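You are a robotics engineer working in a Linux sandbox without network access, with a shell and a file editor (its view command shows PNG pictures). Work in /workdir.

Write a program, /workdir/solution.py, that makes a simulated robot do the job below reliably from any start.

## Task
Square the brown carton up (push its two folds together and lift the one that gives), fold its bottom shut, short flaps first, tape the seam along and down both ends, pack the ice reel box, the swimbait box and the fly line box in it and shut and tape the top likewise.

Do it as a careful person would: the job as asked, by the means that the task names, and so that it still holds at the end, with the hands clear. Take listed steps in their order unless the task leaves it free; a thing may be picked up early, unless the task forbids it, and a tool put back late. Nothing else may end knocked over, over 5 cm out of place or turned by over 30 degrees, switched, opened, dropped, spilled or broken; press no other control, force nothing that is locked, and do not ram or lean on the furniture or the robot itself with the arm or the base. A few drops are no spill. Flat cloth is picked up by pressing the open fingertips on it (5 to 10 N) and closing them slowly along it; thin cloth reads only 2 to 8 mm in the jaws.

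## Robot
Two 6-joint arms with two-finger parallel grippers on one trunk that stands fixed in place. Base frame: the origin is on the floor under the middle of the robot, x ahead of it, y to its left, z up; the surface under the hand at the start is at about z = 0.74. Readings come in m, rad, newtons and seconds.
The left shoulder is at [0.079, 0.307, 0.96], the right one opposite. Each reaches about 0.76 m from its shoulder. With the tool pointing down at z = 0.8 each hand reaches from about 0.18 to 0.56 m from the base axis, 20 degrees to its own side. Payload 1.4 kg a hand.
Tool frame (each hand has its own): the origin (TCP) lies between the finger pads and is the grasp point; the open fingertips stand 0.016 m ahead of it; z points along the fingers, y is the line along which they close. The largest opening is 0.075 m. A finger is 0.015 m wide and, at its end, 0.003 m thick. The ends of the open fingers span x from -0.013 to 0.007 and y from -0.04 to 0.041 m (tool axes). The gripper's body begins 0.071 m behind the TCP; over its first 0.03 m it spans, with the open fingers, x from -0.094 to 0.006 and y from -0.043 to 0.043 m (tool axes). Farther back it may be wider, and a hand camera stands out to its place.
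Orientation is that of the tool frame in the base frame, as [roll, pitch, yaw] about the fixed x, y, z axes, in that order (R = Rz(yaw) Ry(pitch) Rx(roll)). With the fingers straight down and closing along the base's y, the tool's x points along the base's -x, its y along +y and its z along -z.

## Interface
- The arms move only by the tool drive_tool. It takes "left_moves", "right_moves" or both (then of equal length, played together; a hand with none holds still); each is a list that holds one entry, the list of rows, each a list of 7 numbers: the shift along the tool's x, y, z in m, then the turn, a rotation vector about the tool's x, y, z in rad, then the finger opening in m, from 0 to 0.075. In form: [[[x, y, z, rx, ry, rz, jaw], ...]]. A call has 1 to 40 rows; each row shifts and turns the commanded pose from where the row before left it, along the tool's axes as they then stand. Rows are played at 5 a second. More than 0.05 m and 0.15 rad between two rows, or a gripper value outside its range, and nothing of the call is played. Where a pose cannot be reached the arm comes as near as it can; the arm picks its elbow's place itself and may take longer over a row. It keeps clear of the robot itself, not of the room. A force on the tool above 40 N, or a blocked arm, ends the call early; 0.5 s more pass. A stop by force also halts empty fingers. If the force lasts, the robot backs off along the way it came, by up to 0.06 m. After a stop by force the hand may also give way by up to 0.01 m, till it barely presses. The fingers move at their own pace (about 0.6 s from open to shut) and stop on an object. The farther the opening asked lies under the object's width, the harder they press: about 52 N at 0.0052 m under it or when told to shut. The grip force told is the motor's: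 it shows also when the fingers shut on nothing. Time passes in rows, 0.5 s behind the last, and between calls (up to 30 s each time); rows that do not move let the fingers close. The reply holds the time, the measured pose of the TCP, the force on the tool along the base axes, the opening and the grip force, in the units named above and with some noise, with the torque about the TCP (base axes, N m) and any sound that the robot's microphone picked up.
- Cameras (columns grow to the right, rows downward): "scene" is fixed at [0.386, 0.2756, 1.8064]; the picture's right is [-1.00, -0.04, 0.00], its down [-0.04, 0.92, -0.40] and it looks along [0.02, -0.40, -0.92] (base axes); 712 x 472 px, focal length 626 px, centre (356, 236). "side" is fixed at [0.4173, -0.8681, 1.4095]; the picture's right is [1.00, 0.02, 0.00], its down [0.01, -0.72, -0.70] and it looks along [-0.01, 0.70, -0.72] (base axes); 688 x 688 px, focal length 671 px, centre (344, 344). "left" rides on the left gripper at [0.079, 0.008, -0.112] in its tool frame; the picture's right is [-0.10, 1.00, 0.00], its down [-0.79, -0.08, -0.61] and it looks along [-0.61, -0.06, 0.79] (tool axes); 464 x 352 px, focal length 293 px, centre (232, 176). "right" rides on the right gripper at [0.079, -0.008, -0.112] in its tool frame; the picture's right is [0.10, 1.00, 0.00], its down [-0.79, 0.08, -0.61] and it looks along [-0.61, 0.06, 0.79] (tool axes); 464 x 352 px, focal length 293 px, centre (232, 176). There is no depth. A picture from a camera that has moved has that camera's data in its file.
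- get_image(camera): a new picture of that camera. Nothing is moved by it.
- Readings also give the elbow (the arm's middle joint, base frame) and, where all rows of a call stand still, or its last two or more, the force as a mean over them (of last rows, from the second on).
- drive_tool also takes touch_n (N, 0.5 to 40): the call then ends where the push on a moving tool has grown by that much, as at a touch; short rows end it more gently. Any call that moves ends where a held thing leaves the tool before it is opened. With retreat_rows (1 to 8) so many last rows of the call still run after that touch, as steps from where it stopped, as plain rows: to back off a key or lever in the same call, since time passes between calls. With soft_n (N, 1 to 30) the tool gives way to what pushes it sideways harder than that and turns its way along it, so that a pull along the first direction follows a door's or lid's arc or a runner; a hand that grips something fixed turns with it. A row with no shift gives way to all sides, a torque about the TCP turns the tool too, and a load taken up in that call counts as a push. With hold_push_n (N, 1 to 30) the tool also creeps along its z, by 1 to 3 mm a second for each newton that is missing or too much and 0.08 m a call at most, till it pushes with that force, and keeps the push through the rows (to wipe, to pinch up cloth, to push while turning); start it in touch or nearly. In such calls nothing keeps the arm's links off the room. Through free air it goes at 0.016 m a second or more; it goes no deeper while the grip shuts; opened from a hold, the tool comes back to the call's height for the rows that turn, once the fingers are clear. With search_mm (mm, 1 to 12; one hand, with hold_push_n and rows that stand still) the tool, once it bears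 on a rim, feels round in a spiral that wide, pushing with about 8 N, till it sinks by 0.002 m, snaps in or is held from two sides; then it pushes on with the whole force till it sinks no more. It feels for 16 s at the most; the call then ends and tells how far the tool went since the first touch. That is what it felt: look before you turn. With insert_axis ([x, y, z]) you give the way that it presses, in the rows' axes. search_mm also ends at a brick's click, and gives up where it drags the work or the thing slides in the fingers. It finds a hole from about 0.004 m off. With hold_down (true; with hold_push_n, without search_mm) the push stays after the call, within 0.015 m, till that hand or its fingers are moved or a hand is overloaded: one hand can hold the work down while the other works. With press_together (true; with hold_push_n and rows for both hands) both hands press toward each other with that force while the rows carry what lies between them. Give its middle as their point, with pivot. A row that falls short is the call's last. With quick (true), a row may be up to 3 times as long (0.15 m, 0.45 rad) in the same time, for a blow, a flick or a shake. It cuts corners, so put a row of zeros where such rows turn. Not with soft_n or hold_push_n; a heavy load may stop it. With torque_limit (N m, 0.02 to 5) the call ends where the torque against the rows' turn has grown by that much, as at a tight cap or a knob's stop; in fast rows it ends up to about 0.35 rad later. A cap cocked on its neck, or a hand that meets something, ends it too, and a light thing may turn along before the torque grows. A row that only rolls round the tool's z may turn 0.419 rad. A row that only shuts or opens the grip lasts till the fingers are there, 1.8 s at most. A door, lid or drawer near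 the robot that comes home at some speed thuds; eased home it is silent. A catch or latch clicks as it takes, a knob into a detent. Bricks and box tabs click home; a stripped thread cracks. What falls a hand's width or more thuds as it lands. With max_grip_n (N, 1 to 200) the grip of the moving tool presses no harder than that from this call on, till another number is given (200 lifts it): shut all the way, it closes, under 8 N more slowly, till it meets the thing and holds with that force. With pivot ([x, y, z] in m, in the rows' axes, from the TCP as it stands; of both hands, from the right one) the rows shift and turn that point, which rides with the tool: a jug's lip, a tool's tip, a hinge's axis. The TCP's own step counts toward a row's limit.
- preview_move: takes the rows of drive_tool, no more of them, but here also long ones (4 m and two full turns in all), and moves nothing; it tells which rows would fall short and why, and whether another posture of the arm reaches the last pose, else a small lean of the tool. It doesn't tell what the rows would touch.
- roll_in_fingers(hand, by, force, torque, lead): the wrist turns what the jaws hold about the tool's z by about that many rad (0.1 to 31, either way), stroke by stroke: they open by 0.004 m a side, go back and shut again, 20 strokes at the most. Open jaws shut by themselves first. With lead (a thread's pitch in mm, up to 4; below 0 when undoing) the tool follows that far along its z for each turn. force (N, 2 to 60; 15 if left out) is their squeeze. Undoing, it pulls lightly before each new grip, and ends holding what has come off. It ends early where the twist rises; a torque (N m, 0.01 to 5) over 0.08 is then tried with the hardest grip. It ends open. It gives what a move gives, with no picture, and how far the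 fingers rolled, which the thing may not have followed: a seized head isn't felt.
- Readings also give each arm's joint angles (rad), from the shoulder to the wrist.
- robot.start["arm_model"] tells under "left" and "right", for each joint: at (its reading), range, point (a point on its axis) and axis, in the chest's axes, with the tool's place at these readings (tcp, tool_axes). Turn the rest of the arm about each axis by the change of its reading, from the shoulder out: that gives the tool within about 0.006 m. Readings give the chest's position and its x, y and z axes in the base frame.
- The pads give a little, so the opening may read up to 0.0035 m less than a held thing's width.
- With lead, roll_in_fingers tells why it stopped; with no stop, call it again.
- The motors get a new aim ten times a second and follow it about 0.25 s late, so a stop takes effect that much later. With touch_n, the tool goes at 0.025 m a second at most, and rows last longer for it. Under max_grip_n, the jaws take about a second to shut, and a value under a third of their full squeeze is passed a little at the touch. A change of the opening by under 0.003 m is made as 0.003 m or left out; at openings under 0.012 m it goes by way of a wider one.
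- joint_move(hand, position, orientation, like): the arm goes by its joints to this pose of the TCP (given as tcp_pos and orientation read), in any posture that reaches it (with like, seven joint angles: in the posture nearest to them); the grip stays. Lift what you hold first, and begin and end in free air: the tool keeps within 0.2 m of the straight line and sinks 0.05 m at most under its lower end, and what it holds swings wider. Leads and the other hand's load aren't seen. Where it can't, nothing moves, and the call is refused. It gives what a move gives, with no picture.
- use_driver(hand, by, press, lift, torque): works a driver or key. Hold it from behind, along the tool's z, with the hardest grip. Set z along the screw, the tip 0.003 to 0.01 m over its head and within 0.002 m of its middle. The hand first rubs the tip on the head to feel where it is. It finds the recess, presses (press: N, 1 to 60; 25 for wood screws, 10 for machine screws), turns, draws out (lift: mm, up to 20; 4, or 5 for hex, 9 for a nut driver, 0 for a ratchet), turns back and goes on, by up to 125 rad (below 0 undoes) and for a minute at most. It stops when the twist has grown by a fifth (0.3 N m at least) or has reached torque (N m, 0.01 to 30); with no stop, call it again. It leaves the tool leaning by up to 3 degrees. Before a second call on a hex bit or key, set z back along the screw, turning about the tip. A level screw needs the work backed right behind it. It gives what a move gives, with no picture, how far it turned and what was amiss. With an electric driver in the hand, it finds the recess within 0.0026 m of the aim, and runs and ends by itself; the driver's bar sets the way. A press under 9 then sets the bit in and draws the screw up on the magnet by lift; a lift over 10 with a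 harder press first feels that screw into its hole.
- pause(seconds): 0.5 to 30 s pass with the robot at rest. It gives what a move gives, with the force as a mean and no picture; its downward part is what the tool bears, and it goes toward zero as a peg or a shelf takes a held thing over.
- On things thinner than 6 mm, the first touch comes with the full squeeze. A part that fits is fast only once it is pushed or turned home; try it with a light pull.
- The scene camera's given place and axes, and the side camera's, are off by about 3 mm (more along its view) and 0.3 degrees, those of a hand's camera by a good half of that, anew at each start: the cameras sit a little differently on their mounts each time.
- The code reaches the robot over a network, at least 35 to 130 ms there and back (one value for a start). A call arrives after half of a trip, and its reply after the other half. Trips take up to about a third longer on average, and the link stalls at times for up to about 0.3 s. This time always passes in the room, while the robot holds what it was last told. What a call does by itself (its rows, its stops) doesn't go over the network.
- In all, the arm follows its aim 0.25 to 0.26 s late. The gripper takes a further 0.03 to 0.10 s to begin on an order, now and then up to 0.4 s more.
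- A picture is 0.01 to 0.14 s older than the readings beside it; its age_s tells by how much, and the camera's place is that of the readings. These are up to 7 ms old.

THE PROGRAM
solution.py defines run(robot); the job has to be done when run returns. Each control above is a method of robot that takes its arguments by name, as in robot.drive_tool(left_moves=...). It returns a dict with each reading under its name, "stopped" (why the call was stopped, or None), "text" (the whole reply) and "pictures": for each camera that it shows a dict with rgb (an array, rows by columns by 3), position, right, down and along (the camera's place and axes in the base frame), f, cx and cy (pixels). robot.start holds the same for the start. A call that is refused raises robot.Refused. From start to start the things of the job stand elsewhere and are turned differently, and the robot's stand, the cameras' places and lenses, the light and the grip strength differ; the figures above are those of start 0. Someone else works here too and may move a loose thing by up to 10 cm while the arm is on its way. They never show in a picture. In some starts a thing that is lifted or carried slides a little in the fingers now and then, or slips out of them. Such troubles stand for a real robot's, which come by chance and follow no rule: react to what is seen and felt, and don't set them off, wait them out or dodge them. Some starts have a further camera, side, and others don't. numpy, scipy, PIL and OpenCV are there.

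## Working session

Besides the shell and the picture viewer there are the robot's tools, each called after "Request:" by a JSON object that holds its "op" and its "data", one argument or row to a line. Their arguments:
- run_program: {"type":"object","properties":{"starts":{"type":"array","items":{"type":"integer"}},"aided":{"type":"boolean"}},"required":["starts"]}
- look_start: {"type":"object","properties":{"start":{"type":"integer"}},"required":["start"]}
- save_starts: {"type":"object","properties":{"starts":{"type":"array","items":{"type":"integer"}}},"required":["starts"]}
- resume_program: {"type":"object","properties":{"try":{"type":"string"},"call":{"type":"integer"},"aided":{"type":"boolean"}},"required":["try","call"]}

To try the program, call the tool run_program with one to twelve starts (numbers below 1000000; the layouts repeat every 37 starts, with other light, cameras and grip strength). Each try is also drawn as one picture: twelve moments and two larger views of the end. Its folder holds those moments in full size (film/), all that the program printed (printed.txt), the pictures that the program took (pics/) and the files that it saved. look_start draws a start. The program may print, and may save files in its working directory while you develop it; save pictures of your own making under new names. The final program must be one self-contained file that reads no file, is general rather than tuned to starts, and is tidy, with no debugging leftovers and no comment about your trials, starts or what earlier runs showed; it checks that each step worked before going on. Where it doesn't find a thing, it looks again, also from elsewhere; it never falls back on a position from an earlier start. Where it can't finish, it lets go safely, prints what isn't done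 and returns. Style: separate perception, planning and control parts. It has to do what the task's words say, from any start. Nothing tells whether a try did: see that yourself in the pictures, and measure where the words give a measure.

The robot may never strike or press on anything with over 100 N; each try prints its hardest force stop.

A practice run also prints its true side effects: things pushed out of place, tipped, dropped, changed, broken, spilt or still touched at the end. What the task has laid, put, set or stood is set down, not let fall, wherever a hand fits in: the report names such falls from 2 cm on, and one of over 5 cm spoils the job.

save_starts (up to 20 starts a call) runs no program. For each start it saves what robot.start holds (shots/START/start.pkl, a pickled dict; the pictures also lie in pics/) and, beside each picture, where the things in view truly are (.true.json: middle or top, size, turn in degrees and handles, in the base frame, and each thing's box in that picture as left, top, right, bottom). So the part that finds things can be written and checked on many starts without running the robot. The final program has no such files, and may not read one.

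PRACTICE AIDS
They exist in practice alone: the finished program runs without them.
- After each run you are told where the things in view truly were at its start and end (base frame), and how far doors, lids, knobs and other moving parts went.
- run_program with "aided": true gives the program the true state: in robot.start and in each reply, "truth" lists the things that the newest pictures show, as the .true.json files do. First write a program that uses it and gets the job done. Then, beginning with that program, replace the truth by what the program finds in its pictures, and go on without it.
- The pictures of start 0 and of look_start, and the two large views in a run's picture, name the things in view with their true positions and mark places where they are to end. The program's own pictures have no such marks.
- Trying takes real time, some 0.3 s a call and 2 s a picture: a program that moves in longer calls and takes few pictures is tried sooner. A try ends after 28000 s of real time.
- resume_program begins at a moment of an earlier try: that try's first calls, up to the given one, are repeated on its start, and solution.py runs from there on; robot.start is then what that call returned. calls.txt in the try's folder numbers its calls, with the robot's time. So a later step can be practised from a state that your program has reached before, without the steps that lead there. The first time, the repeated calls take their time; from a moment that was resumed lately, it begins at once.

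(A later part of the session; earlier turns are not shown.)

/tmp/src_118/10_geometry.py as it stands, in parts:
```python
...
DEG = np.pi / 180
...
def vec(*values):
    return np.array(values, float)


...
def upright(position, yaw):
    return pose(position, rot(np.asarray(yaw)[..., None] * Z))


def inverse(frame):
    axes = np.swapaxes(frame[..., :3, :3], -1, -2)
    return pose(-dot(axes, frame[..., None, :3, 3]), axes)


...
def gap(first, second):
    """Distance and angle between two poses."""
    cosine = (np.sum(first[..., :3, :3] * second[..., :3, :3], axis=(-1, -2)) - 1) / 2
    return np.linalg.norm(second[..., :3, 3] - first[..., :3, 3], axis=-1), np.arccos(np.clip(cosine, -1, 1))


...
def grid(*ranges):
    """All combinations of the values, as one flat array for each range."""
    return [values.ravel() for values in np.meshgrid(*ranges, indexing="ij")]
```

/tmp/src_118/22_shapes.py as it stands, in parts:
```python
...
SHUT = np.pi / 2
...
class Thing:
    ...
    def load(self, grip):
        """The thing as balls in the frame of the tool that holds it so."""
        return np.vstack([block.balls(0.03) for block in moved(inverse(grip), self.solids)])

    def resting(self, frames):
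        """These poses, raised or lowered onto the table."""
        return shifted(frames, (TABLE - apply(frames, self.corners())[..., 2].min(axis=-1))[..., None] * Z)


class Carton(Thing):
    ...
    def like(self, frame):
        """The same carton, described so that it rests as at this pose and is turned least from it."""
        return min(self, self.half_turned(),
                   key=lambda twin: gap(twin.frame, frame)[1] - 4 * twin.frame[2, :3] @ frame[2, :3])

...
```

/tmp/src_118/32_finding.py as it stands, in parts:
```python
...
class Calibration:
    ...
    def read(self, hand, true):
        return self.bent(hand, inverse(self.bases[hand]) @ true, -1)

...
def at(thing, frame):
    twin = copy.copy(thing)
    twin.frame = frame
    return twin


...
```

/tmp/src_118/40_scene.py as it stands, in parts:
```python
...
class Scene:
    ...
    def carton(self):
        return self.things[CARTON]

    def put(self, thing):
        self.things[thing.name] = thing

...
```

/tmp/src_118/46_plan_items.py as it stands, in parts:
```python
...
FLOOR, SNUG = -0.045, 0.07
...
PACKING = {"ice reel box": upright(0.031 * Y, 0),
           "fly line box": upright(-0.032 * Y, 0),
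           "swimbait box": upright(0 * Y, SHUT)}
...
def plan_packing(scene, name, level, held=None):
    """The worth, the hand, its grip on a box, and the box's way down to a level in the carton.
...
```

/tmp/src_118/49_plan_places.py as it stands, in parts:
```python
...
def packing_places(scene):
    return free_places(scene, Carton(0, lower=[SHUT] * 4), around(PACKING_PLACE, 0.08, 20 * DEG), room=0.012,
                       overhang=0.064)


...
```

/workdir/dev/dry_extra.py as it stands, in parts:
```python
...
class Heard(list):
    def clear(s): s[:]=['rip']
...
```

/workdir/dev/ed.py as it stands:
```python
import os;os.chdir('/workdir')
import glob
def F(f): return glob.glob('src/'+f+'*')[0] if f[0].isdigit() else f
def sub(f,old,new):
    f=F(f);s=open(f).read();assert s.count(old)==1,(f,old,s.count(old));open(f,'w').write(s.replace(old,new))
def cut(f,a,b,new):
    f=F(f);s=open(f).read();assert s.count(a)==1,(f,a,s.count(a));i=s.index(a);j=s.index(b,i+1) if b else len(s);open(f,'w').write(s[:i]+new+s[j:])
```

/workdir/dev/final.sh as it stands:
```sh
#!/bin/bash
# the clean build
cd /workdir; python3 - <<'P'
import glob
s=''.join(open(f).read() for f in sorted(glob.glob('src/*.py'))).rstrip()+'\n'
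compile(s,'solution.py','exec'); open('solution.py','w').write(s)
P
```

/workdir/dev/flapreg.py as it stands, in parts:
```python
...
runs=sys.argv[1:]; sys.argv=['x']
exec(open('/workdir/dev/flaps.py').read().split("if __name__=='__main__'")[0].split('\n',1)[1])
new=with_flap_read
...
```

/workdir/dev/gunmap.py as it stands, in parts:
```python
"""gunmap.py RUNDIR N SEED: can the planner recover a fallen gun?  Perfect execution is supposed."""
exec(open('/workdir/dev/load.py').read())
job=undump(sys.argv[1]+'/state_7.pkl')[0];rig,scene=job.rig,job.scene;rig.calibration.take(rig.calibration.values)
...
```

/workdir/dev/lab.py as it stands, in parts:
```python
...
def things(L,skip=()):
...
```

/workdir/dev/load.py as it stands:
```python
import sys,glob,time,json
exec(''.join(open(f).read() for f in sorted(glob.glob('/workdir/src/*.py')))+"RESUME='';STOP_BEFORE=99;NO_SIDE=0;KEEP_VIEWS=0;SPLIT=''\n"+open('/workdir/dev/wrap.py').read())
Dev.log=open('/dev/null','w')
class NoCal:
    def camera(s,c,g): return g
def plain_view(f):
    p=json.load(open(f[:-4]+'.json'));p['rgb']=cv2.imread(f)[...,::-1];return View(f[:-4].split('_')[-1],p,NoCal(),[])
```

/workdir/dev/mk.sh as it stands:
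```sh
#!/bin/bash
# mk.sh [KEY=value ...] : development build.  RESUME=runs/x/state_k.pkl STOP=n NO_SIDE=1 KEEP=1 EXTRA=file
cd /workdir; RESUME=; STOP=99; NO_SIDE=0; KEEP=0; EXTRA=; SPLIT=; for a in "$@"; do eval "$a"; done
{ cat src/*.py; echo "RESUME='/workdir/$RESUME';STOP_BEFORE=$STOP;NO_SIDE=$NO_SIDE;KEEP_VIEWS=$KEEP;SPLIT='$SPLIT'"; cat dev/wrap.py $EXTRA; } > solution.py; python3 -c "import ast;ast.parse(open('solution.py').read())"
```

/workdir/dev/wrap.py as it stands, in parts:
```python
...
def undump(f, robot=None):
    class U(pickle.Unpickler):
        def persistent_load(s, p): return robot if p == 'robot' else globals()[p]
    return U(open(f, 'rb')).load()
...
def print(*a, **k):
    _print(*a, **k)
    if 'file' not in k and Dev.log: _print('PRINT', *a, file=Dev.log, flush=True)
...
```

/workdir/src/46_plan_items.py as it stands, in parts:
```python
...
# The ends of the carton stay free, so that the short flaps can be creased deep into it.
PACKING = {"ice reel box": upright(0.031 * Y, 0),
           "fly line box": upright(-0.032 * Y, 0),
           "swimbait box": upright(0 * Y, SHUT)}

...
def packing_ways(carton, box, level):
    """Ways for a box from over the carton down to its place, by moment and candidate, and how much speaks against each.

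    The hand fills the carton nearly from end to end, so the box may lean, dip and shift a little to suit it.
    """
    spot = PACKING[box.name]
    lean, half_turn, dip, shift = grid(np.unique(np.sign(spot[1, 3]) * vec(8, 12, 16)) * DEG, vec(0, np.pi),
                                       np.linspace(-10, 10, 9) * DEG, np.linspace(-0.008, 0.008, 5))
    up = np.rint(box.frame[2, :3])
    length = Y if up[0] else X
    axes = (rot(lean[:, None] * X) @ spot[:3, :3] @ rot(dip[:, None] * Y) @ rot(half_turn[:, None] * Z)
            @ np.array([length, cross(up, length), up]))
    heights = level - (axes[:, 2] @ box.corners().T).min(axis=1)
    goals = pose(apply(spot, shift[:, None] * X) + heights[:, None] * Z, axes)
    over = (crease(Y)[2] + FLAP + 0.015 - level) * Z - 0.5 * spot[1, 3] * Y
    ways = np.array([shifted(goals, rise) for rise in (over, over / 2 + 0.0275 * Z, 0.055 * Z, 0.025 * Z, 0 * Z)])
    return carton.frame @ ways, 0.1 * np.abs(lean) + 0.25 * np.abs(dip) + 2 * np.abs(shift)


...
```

```bash
cd /workdir && awk '/===== 9/,/===== 12/' runs/108_start300/log.txt | grep -v "travel\|find\|fit " | cut -c1-230 | head -70
```

```text
[407 696s] ===== 9 packing the ice reel box real=875
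[411 701s] LOC ice reel box (0.314,0.303,0.760,60) ['sc', 'si', 'le'] err[-2.2 -1.9  0. ] +0.0d tilt0 
[412 703s] take:2853 | l[0.311 0.302 0.771] e[-1.  2. -2.] 0.7d F[-1.  0.  2.] g75 w87 b 90 90 90 90? t -0 -0 1 -1 @0.396,0.127,0.792 y-44 t90
[413 706s] fingers left 55.9mm 11.2N
[414 707s] take:2859 | l[0.312 0.302 0.792] e[ 0.  2. -6.] 0.6d F[ 0.  0. -2.] g56 held[-1. -2. -4.] w87 b 90 90 90 90? t -0 -0 1 -1 @0.396,0.127,0.792 y-44 t90
[420 717s] LOC brown carton (0.344,0.070,0.792,-44) ['sc', 'si', 'le'] err[-0.9  0.3  0.3] +0.0d lean2.2 up[ 0. -0.  1. -0.]  w87 b 90 90 90 90 t -0 -0 1 -1 @0.396,0.127,0.792 y-44 t90
[423 717s] LOAD ice reel box [-0.003  0.     0.011] [ 0.014  0.    -1.   ] err[ 1.1  0.3 -1.7] 
[425 722s] put_in:3250 | l[0.371 0.089 0.838] e[ 4.  2. -2.] 0.7d F[ 0. -1. -1.] g56 held[-0. -1. -3.] w87 b 90 90 90 90 t -0 -0 1 -1 @0.396,0.127,0.792 y-44 t90
[426 724s] lower:2409 | l[0.37  0.09  0.782] e[ 3.  3. -3.] 0.6d F[-0. -0. -1.] g56 H8:rbf+2 held[-0. -0. -3.] w87 b 90 90 90 90 t -0 -0 1 -1 @0.396,0.127,0.792 y-44 t90
[427 726s]    MOVED ice reel box [0.373, 0.089, 0.774] 136.0 -> [0.374, 0.091, 0.766] 136.0 3
[427 726s] fingers left 63.8mm 0.1N
[428 729s] put_in:3255 | l[0.36  0.078 0.969] e[ 3.  1. -3.] 0.3d F[ 0. -1. -0.] g64 w87 b 90 90 90 90 t -0 -0 1 -1 @0.396,0.128,0.792 y-44 t90
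[430 730s] pause (0.5,) w87 b 90 90 90 90 t -0 -0 1 -1 @0.396,0.128,0.792 y-44 t90
[430 730s] ===== 10 packing the fly line box real=914
[435 736s] LOC fly line box (0.466,0.325,0.757,-6) ['sc', 'si', 'le'] err[-1.1 -1.3  0.5] +0.2d tilt0 
[436 737s] take:2853 | l[0.461 0.324 0.767] e[-0. -1. -1.] 0.4d F[-2. -0.  0.] g75 w87 b 90 90 90? 90 t -0 -0 1 -1 @0.396,0.128,0.792 y-44 t90
[437 741s] fingers left 51.0mm 13.3N
[438 742s] take:2859 | l[0.461 0.322 0.788] e[-0. -3. -4.] 0.7d F[-0.  0. -2.] g51 held[-0.  2.  0.] w87 b 90 90 90? 90 t -0 -0 1 -1 @0.396,0.128,0.792 y-44 t90
[442 746s] LOC brown carton (0.345,0.072,0.792,-44) ['sc', 'si', 'le'] err[0.5 0.4 0.3] +0.0d lean2.1 up[0. 0. 1. 0.]  w87 b 90 90 90 90 t -0 -0 1 -1 @0.396,0.128,0.792 y-44 t90
[445 746s] LOAD fly line box [-0.004  0.     0.012] [ 0.087  0.001 -0.996] err[ 1.7  0.9 -1.8] 
[447 751s] put_in:3250 | l[0.324 0.044 0.838] e[-3. -3.  1.] 1.1d F[-1.  0. -0.] g51 held[ 1.  1. -2.] w87 b 90 90 90 90 t -0 -0 1 -1 @0.396,0.128,0.792 y-44 t90
[448 753s] lower:2409 | l[0.324 0.044 0.783] e[-3. -3.  1.] 1.1d F[ 0.  1. -0.] g51 held[ 0.  1. -2.] w87 b 90 90 90 90 t -0 -0 1 -1 @0.397,0.128,0.792 y-44 t90
[449 755s]    MOVED fly line box [0.326, 0.041, 0.773] 135.0 -> [0.325, 0.04, 0.765] 135.0 0
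[449 755s] fingers left 58.8mm 0.0N
[450 758s] put_in:3255 | l[0.336 0.057 0.969] e[-2. -2. -1.] 0.6d F[-2.  0. -1.] g59 w87 b 90 90 90 90 t -0 -0 1 -1 @0.395,0.125,0.792 y-45 t90
[452 759s] pause (0.5,) w87 b 90 90 90 90 t -0 -0 1 -1 @0.395,0.125,0.792 y-45 t90
[452 759s] ===== 11 packing the swimbait box real=947
[457 764s] LOC swimbait box (0.420,0.226,0.755,153) ['sc', 'si', 'le'] err[-0.2  0.6  0. ] +0.3d tilt0 
[458 766s] take:2853 | l[0.382 0.247 0.762] e[-1.  3. -1.] 0.4d F[ 0. -0.  0.] g75 w87 b 90 90 90? 90? t -0 -0 1 -1 @0.395,0.125,0.792 y-45 t90
[459 770s] fingers left 44.3mm 11.4N
[460 771s] take:2859 | l[0.38  0.249 0.784] e[-3.  5. -4.] 0.5d F[ 1.  0. -2.] g44 held[-5. -0. -2.] w87 b 90 90 90? 90? t -0 -0 1 -1 @0.395,0.125,0.792 y-45 t90
[464 776s] LOC brown carton (0.343,0.067,0.792,-45) ['sc', 'si', 'le'] err[-0.4 -1.4  0.3] -0.1d lean2.3 up[ 1.  1.  0. -1.]  w87 b 90 90 90? 90 t -0 -0 1 -1 @0.395,0.125,0.792 y-45 t90
[467 776s] LOAD swimbait box [0.043 0.    0.008] [ 0.029  0.    -1.   ] err[-0.7 -1.  -0.2] 
[469 780s] put_in:3250 | l[0.37  0.103 0.865] e[-3.  5. -0.] 0.4d F[ 0. -0.  0.] g44 held[ 1. -0. -1.] w87 b 90 90 90? 90 t -0 -0 1 -1 @0.395,0.125,0.792 y-45 t90
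[470 783s] lower:2409 | l[0.369 0.104 0.81 ] e[-4.  6. -0.] 0.5d F[ 0. -0.  0.] g44 H6:ice+1 held[2. 0. 0.] w87 b 90 90 90? 90 t -0 -0 1 -1 @0.395,0.125,0.792 y-45 t90
[471 785s] fingers left 52.3mm 0.1N
[472 788s] put_in:3255 | l[0.37  0.103 0.954] e[-2.  5. -3.] 0.4d F[ 0.  0. -1.] g52 w87 b 90 90 90? 90 t -0 -0 1 -1 @0.395,0.125,0.792 y-45 t90
[474 789s] pause (0.5,) w87 b 90 90 90? 90 t -0 -0 1 -1 @0.395,0.125,0.792 y-45 t90
[474 789s] ===== 12 folding the top's short flaps real=978
```

```bash
cd /workdir && cat > exp/pk.py <<'P'
exec(open('/workdir/dev/load.py').read())
old=dict(PACKING)
def run_layout(tag, layout, states):
    PACKING.clear(); PACKING.update(layout)
    rows=[]
    for f in states:
        job,*_=undump(f); sc=job.scene
        # carton where it will be
        sc.put(at(sc.carton, sc.carton.resting(packing_places(sc)[0]))) if gap(sc.carton.like(packing_places(sc)[0]).frame, sc.carton.resting(packing_places(sc)[0]))[0]>.025 else None
        sc.put(sc.carton.like(packing_places(sc)[0]))
        o=f.split('/')[1][-3:]
        for k,name in enumerate(layout):
            level=FLOOR+(0.04 if k==2 else 0)
            try:
                w,h,g,way=plan_packing(sc,name,level)
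                loc=inverse(sc.carton.frame)@way[-1]; tool=loc@g
                o+=f" | {name[:3]} {w:.2f} {h[0]} at{(1000*loc[:2,3]).round().astype(int)} tx{tool[:3,0].round(1)}"
            except Mishap as e: o+=f" | {name[:3]} ---"
            sc.things.pop(name)
        print(o)
states=sorted(glob.glob('runs/108_*/state_9.pkl'))
if __name__=='__main__':
    run_layout('old',old,states)
P
time python3 exp/pk.py
```

```text
300 | ice 0.12 l at[ 0 31] tx[-1. -0.  0.] | fly 0.14 l at[  8 -32] tx[-1. -0. -0.] | swi 0.21 l at[0 0] tx[0. 1. 0.]
301 | ice 0.13 l at[ 4 31] tx[-1.  0.  0.] | fly 0.15 l at[  8 -32] tx[-1. -0. -0.] | swi 0.22 l at[0 0] tx[0. 1. 0.]
302 | ice 0.12 l at[ 0 31] tx[-1.   0.  -0.1] | fly --- | swi 0.21 l at[0 8] tx[0.  1.  0.1]
303 | ice --- | fly 0.15 l at[  8 -32] tx[-1. -0. -0.] | swi 0.21 l at[0 0] tx[0. 1. 0.]
304 | ice 0.12 l at[ 8 31] tx[-1.  0. -0.] | fly --- | swi 0.20 l at[0 0] tx[0. 1. 0.]
305 | ice --- | fly 0.14 l at[  8 -32] tx[-1. -0. -0.] | swi 0.22 l at[0 0] tx[-0.  1.  0.]
306 | ice 0.12 l at[ 0 31] tx[-1.  0.  0.] | fly 0.14 l at[  8 -32] tx[-1. -0. -0.] | swi 0.22 l at[0 0] tx[0. 1. 0.]
307 | ice 0.13 l at[ 4 31] tx[-1.  0.  0.] | fly 0.08 l at[  0 -32] tx[-1.  0.  0.] | swi ---
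308 | ice 0.12 l at[ 8 31] tx[-1.  0. -0.] | fly --- | swi 0.21 l at[0 8] tx[0.  1.  0.1]
309 | ice 0.12 l at[ 4 31] tx[-1. -0.  0.] | fly 0.14 l at[  8 -32] tx[-1. -0. -0.] | swi 0.21 l at[0 0] tx[0. 1. 0.]
310 | ice 0.14 l at[ 0 31] tx[-1. -0.  0.] | fly 0.15 l at[  8 -32] tx[-1. -0. -0.] | swi 0.20 l at[0 0] tx[-0.  1. -0.]
311 | ice 0.13 l at[ 0 31] tx[-1. -0. -0.] | fly 0.13 l at[  0 -32] tx[-1.  -0.  -0.1] | swi 0.22 l at[0 0] tx[0. 1. 0.]
real	0m15.431s
user	0m15.457s
sys	0m0.120s
```

```bash
cd /workdir && python3 - <<'P'
exec(open('dev/ed.py').read())
sub('46','''PACKING = {"ice reel box": upright(0.031 * Y, 0),
           "fly line box": upright(-0.032 * Y, 0),
           "swimbait box": upright(0 * Y, SHUT)}''','''PACKING = {"ice reel box": upright(0.029 * Y, 0),
           "swimbait box": upright(-0.034 * Y, 0),
           "fly line box": upright(0.016 * Y, SHUT)}''')
sub('46','''    spot = PACKING[box.name]
    lean, half_turn, dip, shift = grid(np.unique(np.sign(spot[1, 3]) * vec(8, 12, 16)) * DEG, vec(0, np.pi),
''','''    spot = PACKING[box.name]
    beside = np.sign(spot[1, 3]) * np.rint(spot[0, 0])
    lean, half_turn, dip, shift = grid(np.unique(beside * vec(8, 12, 16)) * DEG, vec(0, np.pi),
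''')
sub('46',"- level) * Z - 0.5 * spot[1, 3] * Y","- level) * Z - 0.016 * beside * Y")
P
python3 exp/pk.py
```

```text
300 | ice 0.14 l at[ 8 29] tx[-1.  0. -0.] | swi 0.16 l at[  8 -34] tx[-1. -0. -0.] | fly 0.21 l at[ 0 16] tx[0. 1. 0.]
301 | ice 0.13 l at[ 4 29] tx[-1.  0.  0.] | swi 0.16 l at[  8 -34] tx[-1. -0. -0.] | fly 0.21 l at[ 0 16] tx[0. 1. 0.]
302 | ice 0.12 l at[ 0 29] tx[-1.   0.  -0.1] | swi 0.10 l at[ -4 -34] tx[-1.  -0.  -0.1] | fly ---
303 | ice --- | swi 0.16 l at[  8 -34] tx[-1. -0. -0.] | fly 0.21 l at[ 0 16] tx[0. 1. 0.]
304 | ice 0.12 l at[ 8 29] tx[-1.  0. -0.] | swi 0.09 l at[  8 -34] tx[-1. -0. -0.] | fly ---
305 | ice --- | swi 0.16 l at[  8 -34] tx[-1. -0. -0.] | fly 0.21 l at[ 0 16] tx[0. 1. 0.]
306 | ice 0.12 l at[ 0 29] tx[-1.  0.  0.] | swi 0.15 l at[  8 -34] tx[-1. -0. -0.] | fly 0.21 l at[ 0 16] tx[0. 1. 0.]
307 | ice 0.13 l at[ 4 29] tx[-1.  0.  0.] | swi 0.12 l at[ -8 -34] tx[-1.  -0.  -0.1] | fly 0.23 l at[ 0 24] tx[0.  1.  0.1]
308 | ice 0.12 l at[ 8 29] tx[-1.  0. -0.] | swi 0.10 l at[ -8 -34] tx[-1.  -0.  -0.1] | fly ---
309 | ice 0.12 l at[ 4 29] tx[-1. -0.  0.] | swi 0.15 l at[  8 -34] tx[-1. -0. -0.] | fly 0.21 l at[ 0 16] tx[0. 1. 0.]
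310 | ice 0.14 l at[ 0 29] tx[-1. -0.  0.] | swi 0.17 l at[  8 -34] tx[-1. -0. -0.] | fly 0.21 l at[ 0 16] tx[0. 1. 0.]
311 | ice 0.13 l at[-8 29] tx[-1. -0.  0.] | swi 0.16 l at[  8 -34] tx[-1. -0. -0.] | fly 0.20 l at[ 0 16] tx[ 0.  1. -0.]
```

```bash
cd /workdir && bash dev/mk.sh
```

```text
(no output)
```

Request:
{"op": "run_program", "data": {
  "starts": [322,323,324,325,326,327,328,329,330,331,332,336],
  "aided": true
}}

```text
start 322: the program ran to its end; ended at 1263 s after 697 calls; force stops 0; side effects: none; picture: runs/119_start322/film.png
truly, at the start (base frame, m): brown carton middle [0.41, -0.18, 0.742], turned -101.0 degrees; ice reel box middle [0.309, 0.175, 0.76], turned 73.0 degrees; brown carton inside top [0.366, -0.171, 0.818], turned -101.0 degrees; swimbait box middle [0.257, -0.04, 0.755], turned -105.0 degrees; fly line box middle [0.534, 0.068, 0.757], turned 28.0 degrees; brown carton back bottom flap middle [0.294, -0.31, 0.751], turned to 0.0 degrees (shut 90.0, open 0.0); brown carton front bottom flap middle [0.322, -0.163, 0.742], turned to 0.0 degrees (shut 90.0, open 0.0); brown carton left bottom flap middle [0.333, -0.129, 0.748], turned to 0.0 degrees (shut 90.0, open 0.0); brown carton back wall middle [0.381, -0.327, 0.751], turned to 178.0 degrees (shut 90.0, open 0.0); brown carton right bottom flap middle [0.291, -0.345, 0.744], turned to -0.0 degrees (shut 90.0, open 0.0); brown carton left wall middle [0.416, -0.145, 0.748], turned to 2.0 degrees (shut 90.0, open 0.0); brown carton right wall middle [0.374, -0.362, 0.744], turned to 2.0 degrees (shut 90.0, open 0.0); brown carton back top flap middle [0.468, -0.344, 0.751], turned to 0.0 degrees (shut 90.0, open 0.0); brown carton front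 top flap middle [0.497, -0.197, 0.742], turned to 0.0 degrees (shut 90.0, open 0.0); brown carton left top flap middle [0.5, -0.162, 0.748], turned to 0.0 degrees (shut 90.0, open 0.0); brown carton right top flap middle [0.458, -0.378, 0.744], turned to -0.0 degrees (shut 90.0, open 0.0)
truly, at the end (base frame, m): brown carton middle [0.474, -0.128, 0.792], turned -44.0 degrees; brown carton back top flap middle [0.398, -0.216, 0.843], turned to 90.3 degrees (shut 90.0, open 0.0); brown carton right top flap middle [0.474, -0.238, 0.839], turned to 90.1 degrees (shut 90.0, open 0.0); brown carton back wall middle [0.371, -0.243, 0.792], turned to 92.6 degrees (shut 90.0, open 0.0); brown carton left top flap middle [0.371, -0.133, 0.839], turned to 90.0 degrees (shut 90.0, open 0.0); brown carton front top flap middle [0.447, -0.156, 0.843], turned to 90.3 degrees (shut 90.0, open 0.0); brown carton right wall middle [0.503, -0.264, 0.792], turned to 87.4 degrees (shut 90.0, open 0.0); red tape gun middle [0.368, -0.601, 0.769], turned 11.0 degrees; brown carton back bottom flap middle [0.398, -0.216, 0.742], turned to 90.0 degrees (shut 90.0, open 0.0); brown carton left wall middle [0.342, -0.108, 0.792], turned to 87.4 degrees (shut 90.0, open 0.0)
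truly, parts that move: brown carton back bottom flap turns from 90 (shut) to 0 (open) degrees: 0 at the start, -1.4 to 90.3 on the way, 90 at the end; brown carton front bottom flap turns from 90 (shut) to 0 (open) degrees: 0 at the start, -1.5 to 90.3 on the way, 90 at the end; brown carton left bottom flap turns from 90 (shut) to 0 (open) degrees: 0 at the start, -5.2 to 146.6 on the way, 89.7 at the end; brown carton back wall turns from 90 (shut) to 0 (open) degrees: 178 at the start, 45 to 178 on the way, 92.6 at the end; brown carton right bottom flap turns from 90 (shut) to 0 (open) degrees: -0 at the start, -0 to 143.9 on the way, 89.7 at the end; brown carton left wall turns from 90 (shut) to 0 (open) degrees: 2 at the start, 2 to 135 on the way, 87.4 at the end; brown carton right wall turns from 90 (shut) to 0 (open) degrees: 2 at the start, 2 to 135 on the way, 87.4 at the end; brown carton back top flap turns from 90 (shut) to 0 (open) degrees: 0 at the start, -0.7 to 90.3 on the way, 90.3 at the end
trying again: the fly line box is not where it was
end call 697 t=1263 real=1808 w87 b 90? 90? 90? 90 t 90 90 90 90 @0.474,-0.128,0.792 y-44 t90

start 323: the program ran to its end; ended at 1414 s after 804 calls; force stops 0; side effects: none; picture: runs/119_start323/film.png
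truly, at the start (base frame, m): brown carton middle [0.353, -0.176, 0.742], turned -71.0 degrees; ice reel box middle [0.3, 0.076, 0.76], turned 117.0 degrees; brown carton inside top [0.311, -0.191, 0.818], turned -71.0 degrees; swimbait box middle [0.458, 0.057, 0.755], turned 52.0 degrees; fly line box middle [0.409, 0.209, 0.757], turned -147.0 degrees; brown carton left wall middle [0.341, -0.143, 0.748], turned to 2.0 degrees (shut 90.0, open 0.0); brown carton left bottom flap middle [0.261, -0.171, 0.748], turned to 0.0 degrees (shut 90.0, open 0.0); brown carton front bottom flap middle [0.269, -0.205, 0.742], turned to 0.0 degrees (shut 90.0, open 0.0); brown carton back wall middle [0.403, -0.317, 0.751], turned to 178.0 degrees (shut 90.0, open 0.0); brown carton back bottom flap middle [0.319, -0.347, 0.751], turned to 0.0 degrees (shut 90.0, open 0.0); brown carton left top flap middle [0.421, -0.114, 0.748], turned to 0.0 degrees (shut 90.0, open 0.0); brown carton front top flap middle [0.437, -0.146, 0.742], turned to 0.0 degrees (shut 90.0, open 0.0); brown carton right wall middle [0.414, -0.351, 0.744], turned to 2.0 degrees (shut 90.0, open 0.0); brown carton right bottom flap middle [0.334, -0.379, 0.744], turned to -0.0 degrees (shut 90.0, open 0.0); brown carton back top flap middle [0.486, -0.288, 0.751], turned to 0.0 degrees (shut 90.0, open 0.0); brown carton right top flap middle [0.494, -0.322, 0.744], turned to -0.0 degrees (shut 90.0, open 0.0)
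truly, at the end (base frame, m): brown carton middle [0.457, -0.113, 0.792], turned -43.0 degrees; brown carton back top flap middle [0.383, -0.202, 0.843], turned to 90.3 degrees (shut 90.0, open 0.0); red tape gun middle [0.413, -0.546, 0.769], turned 10.0 degrees; brown carton back wall middle [0.356, -0.23, 0.792], turned to 92.6 degrees (shut 90.0, open 0.0); brown carton right top flap middle [0.459, -0.223, 0.838], turned to 91.2 degrees (shut 90.0, open 0.0); brown carton right wall middle [0.488, -0.248, 0.792], turned to 87.4 degrees (shut 90.0, open 0.0); brown carton left top flap middle [0.354, -0.12, 0.839], turned to 90.3 degrees (shut 90.0, open 0.0); brown carton front top flap middle [0.431, -0.141, 0.843], turned to 90.3 degrees (shut 90.0, open 0.0); brown carton left wall middle [0.325, -0.095, 0.792], turned to 87.4 degrees (shut 90.0, open 0.0)
truly, parts that move: brown carton left wall turns from 90 (shut) to 0 (open) degrees: 2 at the start, 2 to 135 on the way, 87.4 at the end; brown carton left bottom flap turns from 90 (shut) to 0 (open) degrees: 0 at the start, -5.2 to 147.8 on the way, 89.7 at the end; brown carton front bottom flap turns from 90 (shut) to 0 (open) degrees: 0 at the start, -1.5 to 90.3 on the way, 90 at the end; brown carton back wall turns from 90 (shut) to 0 (open) degrees: 178 at the start, 45 to 178 on the way, 92.6 at the end; brown carton back bottom flap turns from 90 (shut) to 0 (open) degrees: 0 at the start, -0.2 to 90.3 on the way, 90 at the end; brown carton left top flap turns from 90 (shut) to 0 (open) degrees: 0 at the start, 0 to 148 on the way, 90.3 at the end; brown carton front top flap turns from 90 (shut) to 0 (open) degrees: 0 at the start, 0 to 90.3 on the way, 90.3 at the end; brown carton right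 wall turns from 90 (shut) to 0 (open) degrees: 2 at the start, 2 to 135 on the way, 87.4 at the end
trying again: the ice reel box is not where it was
end call 804 t=1414 real=2033 w87? b 90? 90? 90? 90? t 90 91? 90 90 @0.457,-0.113,0.792 y-43 t90

start 324: the program ran to its end; ended at 2088 s after 1297 calls; force stops 0; side effects: none; picture: runs/119_start324/film.png
truly, at the start (base frame, m): brown carton middle [0.307, -0.014, 0.742], turned -86.0 degrees; ice reel box middle [0.363, 0.248, 0.76], turned -10.0 degrees; brown carton inside top [0.263, -0.017, 0.818], turned -86.0 degrees; swimbait box middle [0.582, 0.224, 0.755], turned -97.0 degrees; fly line box middle [0.471, 0.29, 0.757], turned 97.0 degrees; brown carton front bottom flap middle [0.218, -0.02, 0.742], turned to 0.0 degrees (shut 90.0, open 0.0); brown carton left wall middle [0.305, 0.021, 0.748], turned to 2.0 degrees (shut 90.0, open 0.0); brown carton left bottom flap middle [0.22, 0.015, 0.748], turned to 0.0 degrees (shut 90.0, open 0.0); brown carton back wall middle [0.317, -0.164, 0.751], turned to 178.0 degrees (shut 90.0, open 0.0); brown carton back bottom flap middle [0.229, -0.17, 0.751], turned to 0.0 degrees (shut 90.0, open 0.0); brown carton front top flap middle [0.396, -0.008, 0.742], turned to 0.0 degrees (shut 90.0, open 0.0); brown carton left top flap middle [0.389, 0.027, 0.748], turned to 0.0 degrees (shut 90.0, open 0.0); brown carton right wall middle [0.32, -0.199, 0.744], turned to 2.0 degrees (shut 90.0, open 0.0); brown carton right bottom flap middle [0.235, -0.205, 0.744], turned to -0.0 degrees (shut 90.0, open 0.0); brown carton back top flap middle [0.406, -0.158, 0.751], turned to 0.0 degrees (shut 90.0, open 0.0); brown carton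 right top flap middle [0.405, -0.193, 0.744], turned to -0.0 degrees (shut 90.0, open 0.0)
truly, at the end (base frame, m): brown carton middle [0.479, -0.135, 0.792], turned -45.0 degrees; ice reel box middle [0.451, -0.173, 0.766], turned -43.0 degrees; brown carton inside top [0.424, -0.189, 0.748], turned -45.0 degrees; swimbait box middle [0.582, 0.224, 0.755], turned -97.0 degrees; fly line box middle [0.471, 0.29, 0.757], turned 97.0 degrees; brown carton back top flap middle [0.374, -0.248, 0.881], turned to -1.0 degrees (shut 90.0, open 0.0); brown carton left top flap middle [0.348, -0.112, 0.877], turned to 1.1 degrees (shut 90.0, open 0.0); brown carton right top flap middle [0.505, -0.27, 0.877], turned to 1.4 degrees (shut 90.0, open 0.0); brown carton back wall middle [0.374, -0.247, 0.792], turned to 92.6 degrees (shut 90.0, open 0.0); brown carton front top flap middle [0.478, -0.135, 0.881], turned to 1.3 degrees (shut 90.0, open 0.0); brown carton left wall middle [0.348, -0.112, 0.792], turned to 87.4 degrees (shut 90.0, open 0.0); brown carton back bottom flap middle [0.401, -0.22, 0.742], turned to 90.0 degrees (shut 90.0, open 0.0); brown carton right wall middle [0.505, -0.27, 0.792], turned to 87.4 degrees (shut 90.0, open 0.0); brown carton left bottom flap middle [0.376, -0.137, 0.745], turned to 89.7 degrees (shut 90.0, open 0.0); brown carton right bottom flap middle [0.477, -0.244, 0.745], turned to 89.7 degrees (shut 90.0, open 0.0); brown carton front bottom flap middle [0.452, -0.161, 0.742], turned to 90.0 degrees (shut 90.0, open 0.0)
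truly, parts that move: brown carton front bottom flap turns from 90 (shut) to 0 (open) degrees: 0 at the start, 0 to 90.3 on the way, 90 at the end; brown carton left wall turns from 90 (shut) to 0 (open) degrees: 2 at the start, 2 to 135 on the way, 87.4 at the end; brown carton left bottom flap turns from 90 (shut) to 0 (open) degrees: 0 at the start, -5.2 to 148.8 on the way, 89.7 at the end; brown carton back wall turns from 90 (shut) to 0 (open) degrees: 178 at the start, 45 to 178 on the way, 92.6 at the end; brown carton back bottom flap turns from 90 (shut) to 0 (open) degrees: 0 at the start, 0 to 90.3 on the way, 90 at the end; brown carton front top flap turns from 90 (shut) to 0 (open) degrees: 0 at the start, 0 to 4.7 on the way, 1.3 at the end; brown carton left top flap turns from 90 (shut) to 0 (open) degrees: 0 at the start, -0.5 to 1.1 on the way, 1.1 at the end; brown carton right wall turns from 90 (shut) to 0 (open) degrees: 2 at the start, 2 to 135 on the way, 87.4 at the end
 again: there is no place to draw the swimbait box to
trying again: there is no place to draw the swimbait box to
trying again: there is no place to draw the swimbait box to
trying again: there is no place to draw the swimbait box to
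trying again: there is no place to draw the swimbait box to
trying again: there is no place to draw the swimbait box to
trying again: there is no place to draw the swimbait box to
trying again: there is no place to draw the swimbait box to
trying again: there is no place to draw the swimbait box to
trying again: there is no place to draw the swimbait box to
trying again: there is no place to draw the swimbait box to
trying again: there is no place to draw the swimbait box to
trying again: there is no place to draw the swimbait box to
trying again: there is no place to draw the swimbait box to
trying again: there is no place to draw the swimbait box to
trying again: there is no place to draw the swimbait box to
trying again: there is no place to draw the swimbait box to
trying again: there is no place to draw the swimbait box to
trying again: there is no place to draw the swimbait box to
trying again: there is no place to draw the swimbait box to
trying again: there is no place to draw the swimbait box to
trying again: there is no place to draw the swimbait box to
trying again: there is no place to draw the swimbait box to
trying again: there is no place to draw the swimbait box to
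trying again: there is no place to draw the swimbait box to
trying again: there is no place to draw the swimbait box to
trying again: there is no place to draw the swimbait box to
trying again: there is no place to draw the swimbait box to
trying again: there is no place to draw the swimbait box to
trying again: there is no place to draw the swimbait box to
trying again: there is no place to draw the swimbait box to
trying again: there is no place to draw the swimbait box to
trying again: there is no place to draw the swimbait box to
trying again: there is no place to draw the swimbait box to
trying again: there is no place to draw the swimbait box to
trying again: there is no place to draw the swimbait box to
trying again: there is no place to draw the swimbait box to
trying again: there is no place to draw the swimbait box to
trying again: there is no place to draw the swimbait box to
trying again: there is no place to draw the swimbait box to
FAILED 10 packing the swimbait box Stuck('too many attempts have failed') achieve:2832<pack:3291<run:3505

start 325: the program ran to its end; ended at 1284 s after 761 calls; force stops 0; side effects: none; picture: runs/119_start325/film.png
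truly, at the start (base frame, m): brown carton middle [0.524, -0.171, 0.742], turned -87.0 degrees; ice reel box middle [0.404, 0.059, 0.76], turned -111.0 degrees; brown carton inside top [0.479, -0.173, 0.818], turned -87.0 degrees; swimbait box middle [0.574, 0.136, 0.755], turned -4.0 degrees; fly line box middle [0.66, 0.001, 0.757], turned 163.0 degrees; brown carton left bottom flap middle [0.437, -0.14, 0.748], turned to 0.0 degrees (shut 90.0, open 0.0); brown carton front bottom flap middle [0.435, -0.176, 0.742], turned to 0.0 degrees (shut 90.0, open 0.0); brown carton back bottom flap middle [0.442, -0.325, 0.751], turned to 0.0 degrees (shut 90.0, open 0.0); brown carton right bottom flap middle [0.447, -0.36, 0.744], turned to -0.0 degrees (shut 90.0, open 0.0); brown carton left wall middle [0.522, -0.136, 0.748], turned to 2.0 degrees (shut 90.0, open 0.0); brown carton back wall middle [0.531, -0.321, 0.751], turned to 178.0 degrees (shut 90.0, open 0.0); brown carton right wall middle [0.532, -0.356, 0.744], turned to 2.0 degrees (shut 90.0, open 0.0); brown carton left top flap middle [0.607, -0.132, 0.748], turned to 0.0 degrees (shut 90.0, open 0.0); brown carton front top flap middle [0.612, -0.167, 0.742], turned to 0.0 degrees (shut 90.0, open 0.0)
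truly, at the end (base frame, m): brown carton middle [0.47, -0.124, 0.792], turned -38.0 degrees; brown carton back wall middle [0.38, -0.249, 0.792], turned to 92.6 degrees (shut 90.0, open 0.0); brown carton back top flap middle [0.404, -0.219, 0.843], turned to 90.3 degrees (shut 90.0, open 0.0); brown carton right top flap middle [0.482, -0.233, 0.839], turned to 90.1 degrees (shut 90.0, open 0.0); brown carton left top flap middle [0.368, -0.14, 0.839], turned to 90.2 degrees (shut 90.0, open 0.0); brown carton back bottom flap middle [0.404, -0.219, 0.742], turned to 90.0 degrees (shut 90.0, open 0.0); brown carton front top flap middle [0.446, -0.154, 0.843], turned to 90.3 degrees (shut 90.0, open 0.0); brown carton right wall middle [0.513, -0.256, 0.792], turned to 87.4 degrees (shut 90.0, open 0.0); brown carton left wall middle [0.337, -0.118, 0.792], turned to 87.4 degrees (shut 90.0, open 0.0); red tape gun middle [0.513, -0.598, 0.769], turned 10.0 degrees
truly, parts that move: brown carton left bottom flap turns from 90 (shut) to 0 (open) degrees: 0 at the start, -5.3 to 149.2 on the way, 89.7 at the end; brown carton front bottom flap turns from 90 (shut) to 0 (open) degrees: 0 at the start, -1.5 to 90.3 on the way, 90.1 at the end; brown carton back bottom flap turns from 90 (shut) to 0 (open) degrees: 0 at the start, 0 to 90.3 on the way, 90 at the end; brown carton right bottom flap turns from 90 (shut) to 0 (open) degrees: -0 at the start, -0.9 to 145.6 on the way, 89.7 at the end; brown carton left wall turns from 90 (shut) to 0 (open) degrees: 2 at the start, 2 to 135 on the way, 87.4 at the end; brown carton back wall turns from 90 (shut) to 0 (open) degrees: 178 at the start, 45 to 178 on the way, 92.6 at the end; brown carton right wall turns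 from 90 (shut) to 0 (open) degrees: 2 at the start, 2 to 135 on the way, 87.4 at the end; brown carton left top flap turns from 90 (shut) to 0 (open) degrees: 0 at the start, -0.7 to 148.4 on the way, 90.2 at the end
end call 761 t=1284 real=1816 w87 b 90? 90? 90? 90 t 90 90 90 90 @0.470,-0.124,0.792 y-38 t90

start 326: the program ran to its end; ended at 1204 s after 680 calls; force stops 0; side effects: none; picture: runs/119_start326/film.png
truly, at the start (base frame, m): brown carton middle [0.417, -0.142, 0.742], turned -68.0 degrees; ice reel box middle [0.37, 0.036, 0.76], turned -176.0 degrees; brown carton inside top [0.376, -0.159, 0.818], turned -68.0 degrees; swimbait box middle [0.33, 0.151, 0.755], turned 127.0 degrees; fly line box middle [0.546, 0.108, 0.757], turned 106.0 degrees; brown carton front bottom flap middle [0.335, -0.175, 0.742], turned to 0.0 degrees (shut 90.0, open 0.0); brown carton left bottom flap middle [0.325, -0.141, 0.748], turned to 0.0 degrees (shut 90.0, open 0.0); brown carton back bottom flap middle [0.391, -0.314, 0.751], turned to 0.0 degrees (shut 90.0, open 0.0); brown carton right bottom flap middle [0.408, -0.345, 0.744], turned to -0.0 degrees (shut 90.0, open 0.0); brown carton left wall middle [0.404, -0.109, 0.748], turned to 2.0 degrees (shut 90.0, open 0.0); brown carton back wall middle [0.474, -0.281, 0.751], turned to 178.0 degrees (shut 90.0, open 0.0); brown carton right wall middle [0.487, -0.314, 0.744], turned to 2.0 degrees (shut 90.0, open 0.0); brown carton left top flap middle [0.483, -0.078, 0.748], turned to 0.0 degrees (shut 90.0, open 0.0); brown carton front top flap middle [0.5, -0.109, 0.742], turned to 0.0 degrees (shut 90.0, open 0.0); brown carton back top flap middle [0.556, -0.247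, 0.751], turned to 0.0 degrees (shut 90.0, open 0.0); brown carton right top flap middle [0.566, -0.281, 0.744], turned to -0.0 degrees (shut 90.0, open 0.0)
truly, at the end (base frame, m): brown carton middle [0.468, -0.118, 0.792], turned -39.0 degrees; red tape gun middle [0.395, -0.547, 0.769], turned 22.0 degrees; brown carton back top flap middle [0.4, -0.211, 0.843], turned to 90.3 degrees (shut 90.0, open 0.0); brown carton back wall middle [0.376, -0.24, 0.792], turned to 92.6 degrees (shut 90.0, open 0.0); brown carton right top flap middle [0.478, -0.227, 0.839], turned to 90.1 degrees (shut 90.0, open 0.0); brown carton left top flap middle [0.366, -0.131, 0.839], turned to 90.2 degrees (shut 90.0, open 0.0); brown carton front top flap middle [0.444, -0.147, 0.843], turned to 90.3 degrees (shut 90.0, open 0.0); brown carton right wall middle [0.508, -0.25, 0.792], turned to 87.4 degrees (shut 90.0, open 0.0); brown carton back bottom flap middle [0.4, -0.211, 0.742], turned to 90.0 degrees (shut 90.0, open 0.0); brown carton left wall middle [0.335, -0.108, 0.792], turned to 87.4 degrees (shut 90.0, open 0.0)
truly, parts that move: brown carton front bottom flap turns from 90 (shut) to 0 (open) degrees: 0 at the start, 0 to 90.3 on the way, 90 at the end; brown carton left bottom flap turns from 90 (shut) to 0 (open) degrees: 0 at the start, -5.3 to 146.8 on the way, 89.7 at the end; brown carton back bottom flap turns from 90 (shut) to 0 (open) degrees: 0 at the start, 0 to 90.3 on the way, 90 at the end; brown carton right bottom flap turns from 90 (shut) to 0 (open) degrees: -0 at the start, -0 to 148.6 on the way, 89.7 at the end; brown carton left wall turns from 90 (shut) to 0 (open) degrees: 2 at the start, 2 to 135 on the way, 87.4 at the end; brown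 carton back wall turns from 90 (shut) to 0 (open) degrees: 178 at the start, 45 to 178 on the way, 92.6 at the end; brown carton right wall turns from 90 (shut) to 0 (open) degrees: 2 at the start, 2 to 135 on the way, 87.4 at the end; brown carton left top flap turns from 90 (shut) to 0 (open) degrees: 0 at the start, 0 to 149.2 on the way, 90.2 at the end
end call 680 t=1204 real=1702 w87 b 90? 90? 90? 90 t 90 90 90 90 @0.468,-0.118,0.792 y-39 t90

start 327: the program ran to its end; ended at 1274 s after 712 calls; force stops 0; side effects: none; picture: runs/119_start327/film.png
truly, at the start (base frame, m): brown carton middle [0.325, -0.199, 0.742], turned -74.0 degrees; ice reel box middle [0.233, 0.033, 0.76], turned -143.0 degrees; brown carton inside top [0.282, -0.211, 0.818], turned -74.0 degrees; swimbait box middle [0.34, 0.032, 0.755], turned -101.0 degrees; fly line box middle [0.454, 0.037, 0.757], turned -77.0 degrees; brown carton back wall middle [0.367, -0.343, 0.751], turned to 178.0 degrees (shut 90.0, open 0.0); brown carton back bottom flap middle [0.282, -0.368, 0.751], turned to 0.0 degrees (shut 90.0, open 0.0); brown carton back top flap middle [0.452, -0.317, 0.751], turned to 0.0 degrees (shut 90.0, open 0.0); brown carton front bottom flap middle [0.239, -0.224, 0.742], turned to 0.0 degrees (shut 90.0, open 0.0); brown carton left wall middle [0.315, -0.165, 0.748], turned to 2.0 degrees (shut 90.0, open 0.0); brown carton front top flap middle [0.41, -0.174, 0.742], turned to 0.0 degrees (shut 90.0, open 0.0); brown carton left bottom flap middle [0.233, -0.189, 0.748], turned to 0.0 degrees (shut 90.0, open 0.0); brown carton left top flap middle [0.396, -0.141, 0.748], turned to 0.0 degrees (shut 90.0, open 0.0); red tape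 gun middle [0.364, -0.596, 0.769], turned 10.0 degrees; carton leaflet middle [0.656, -0.162, 0.873], turned -98.0 degrees
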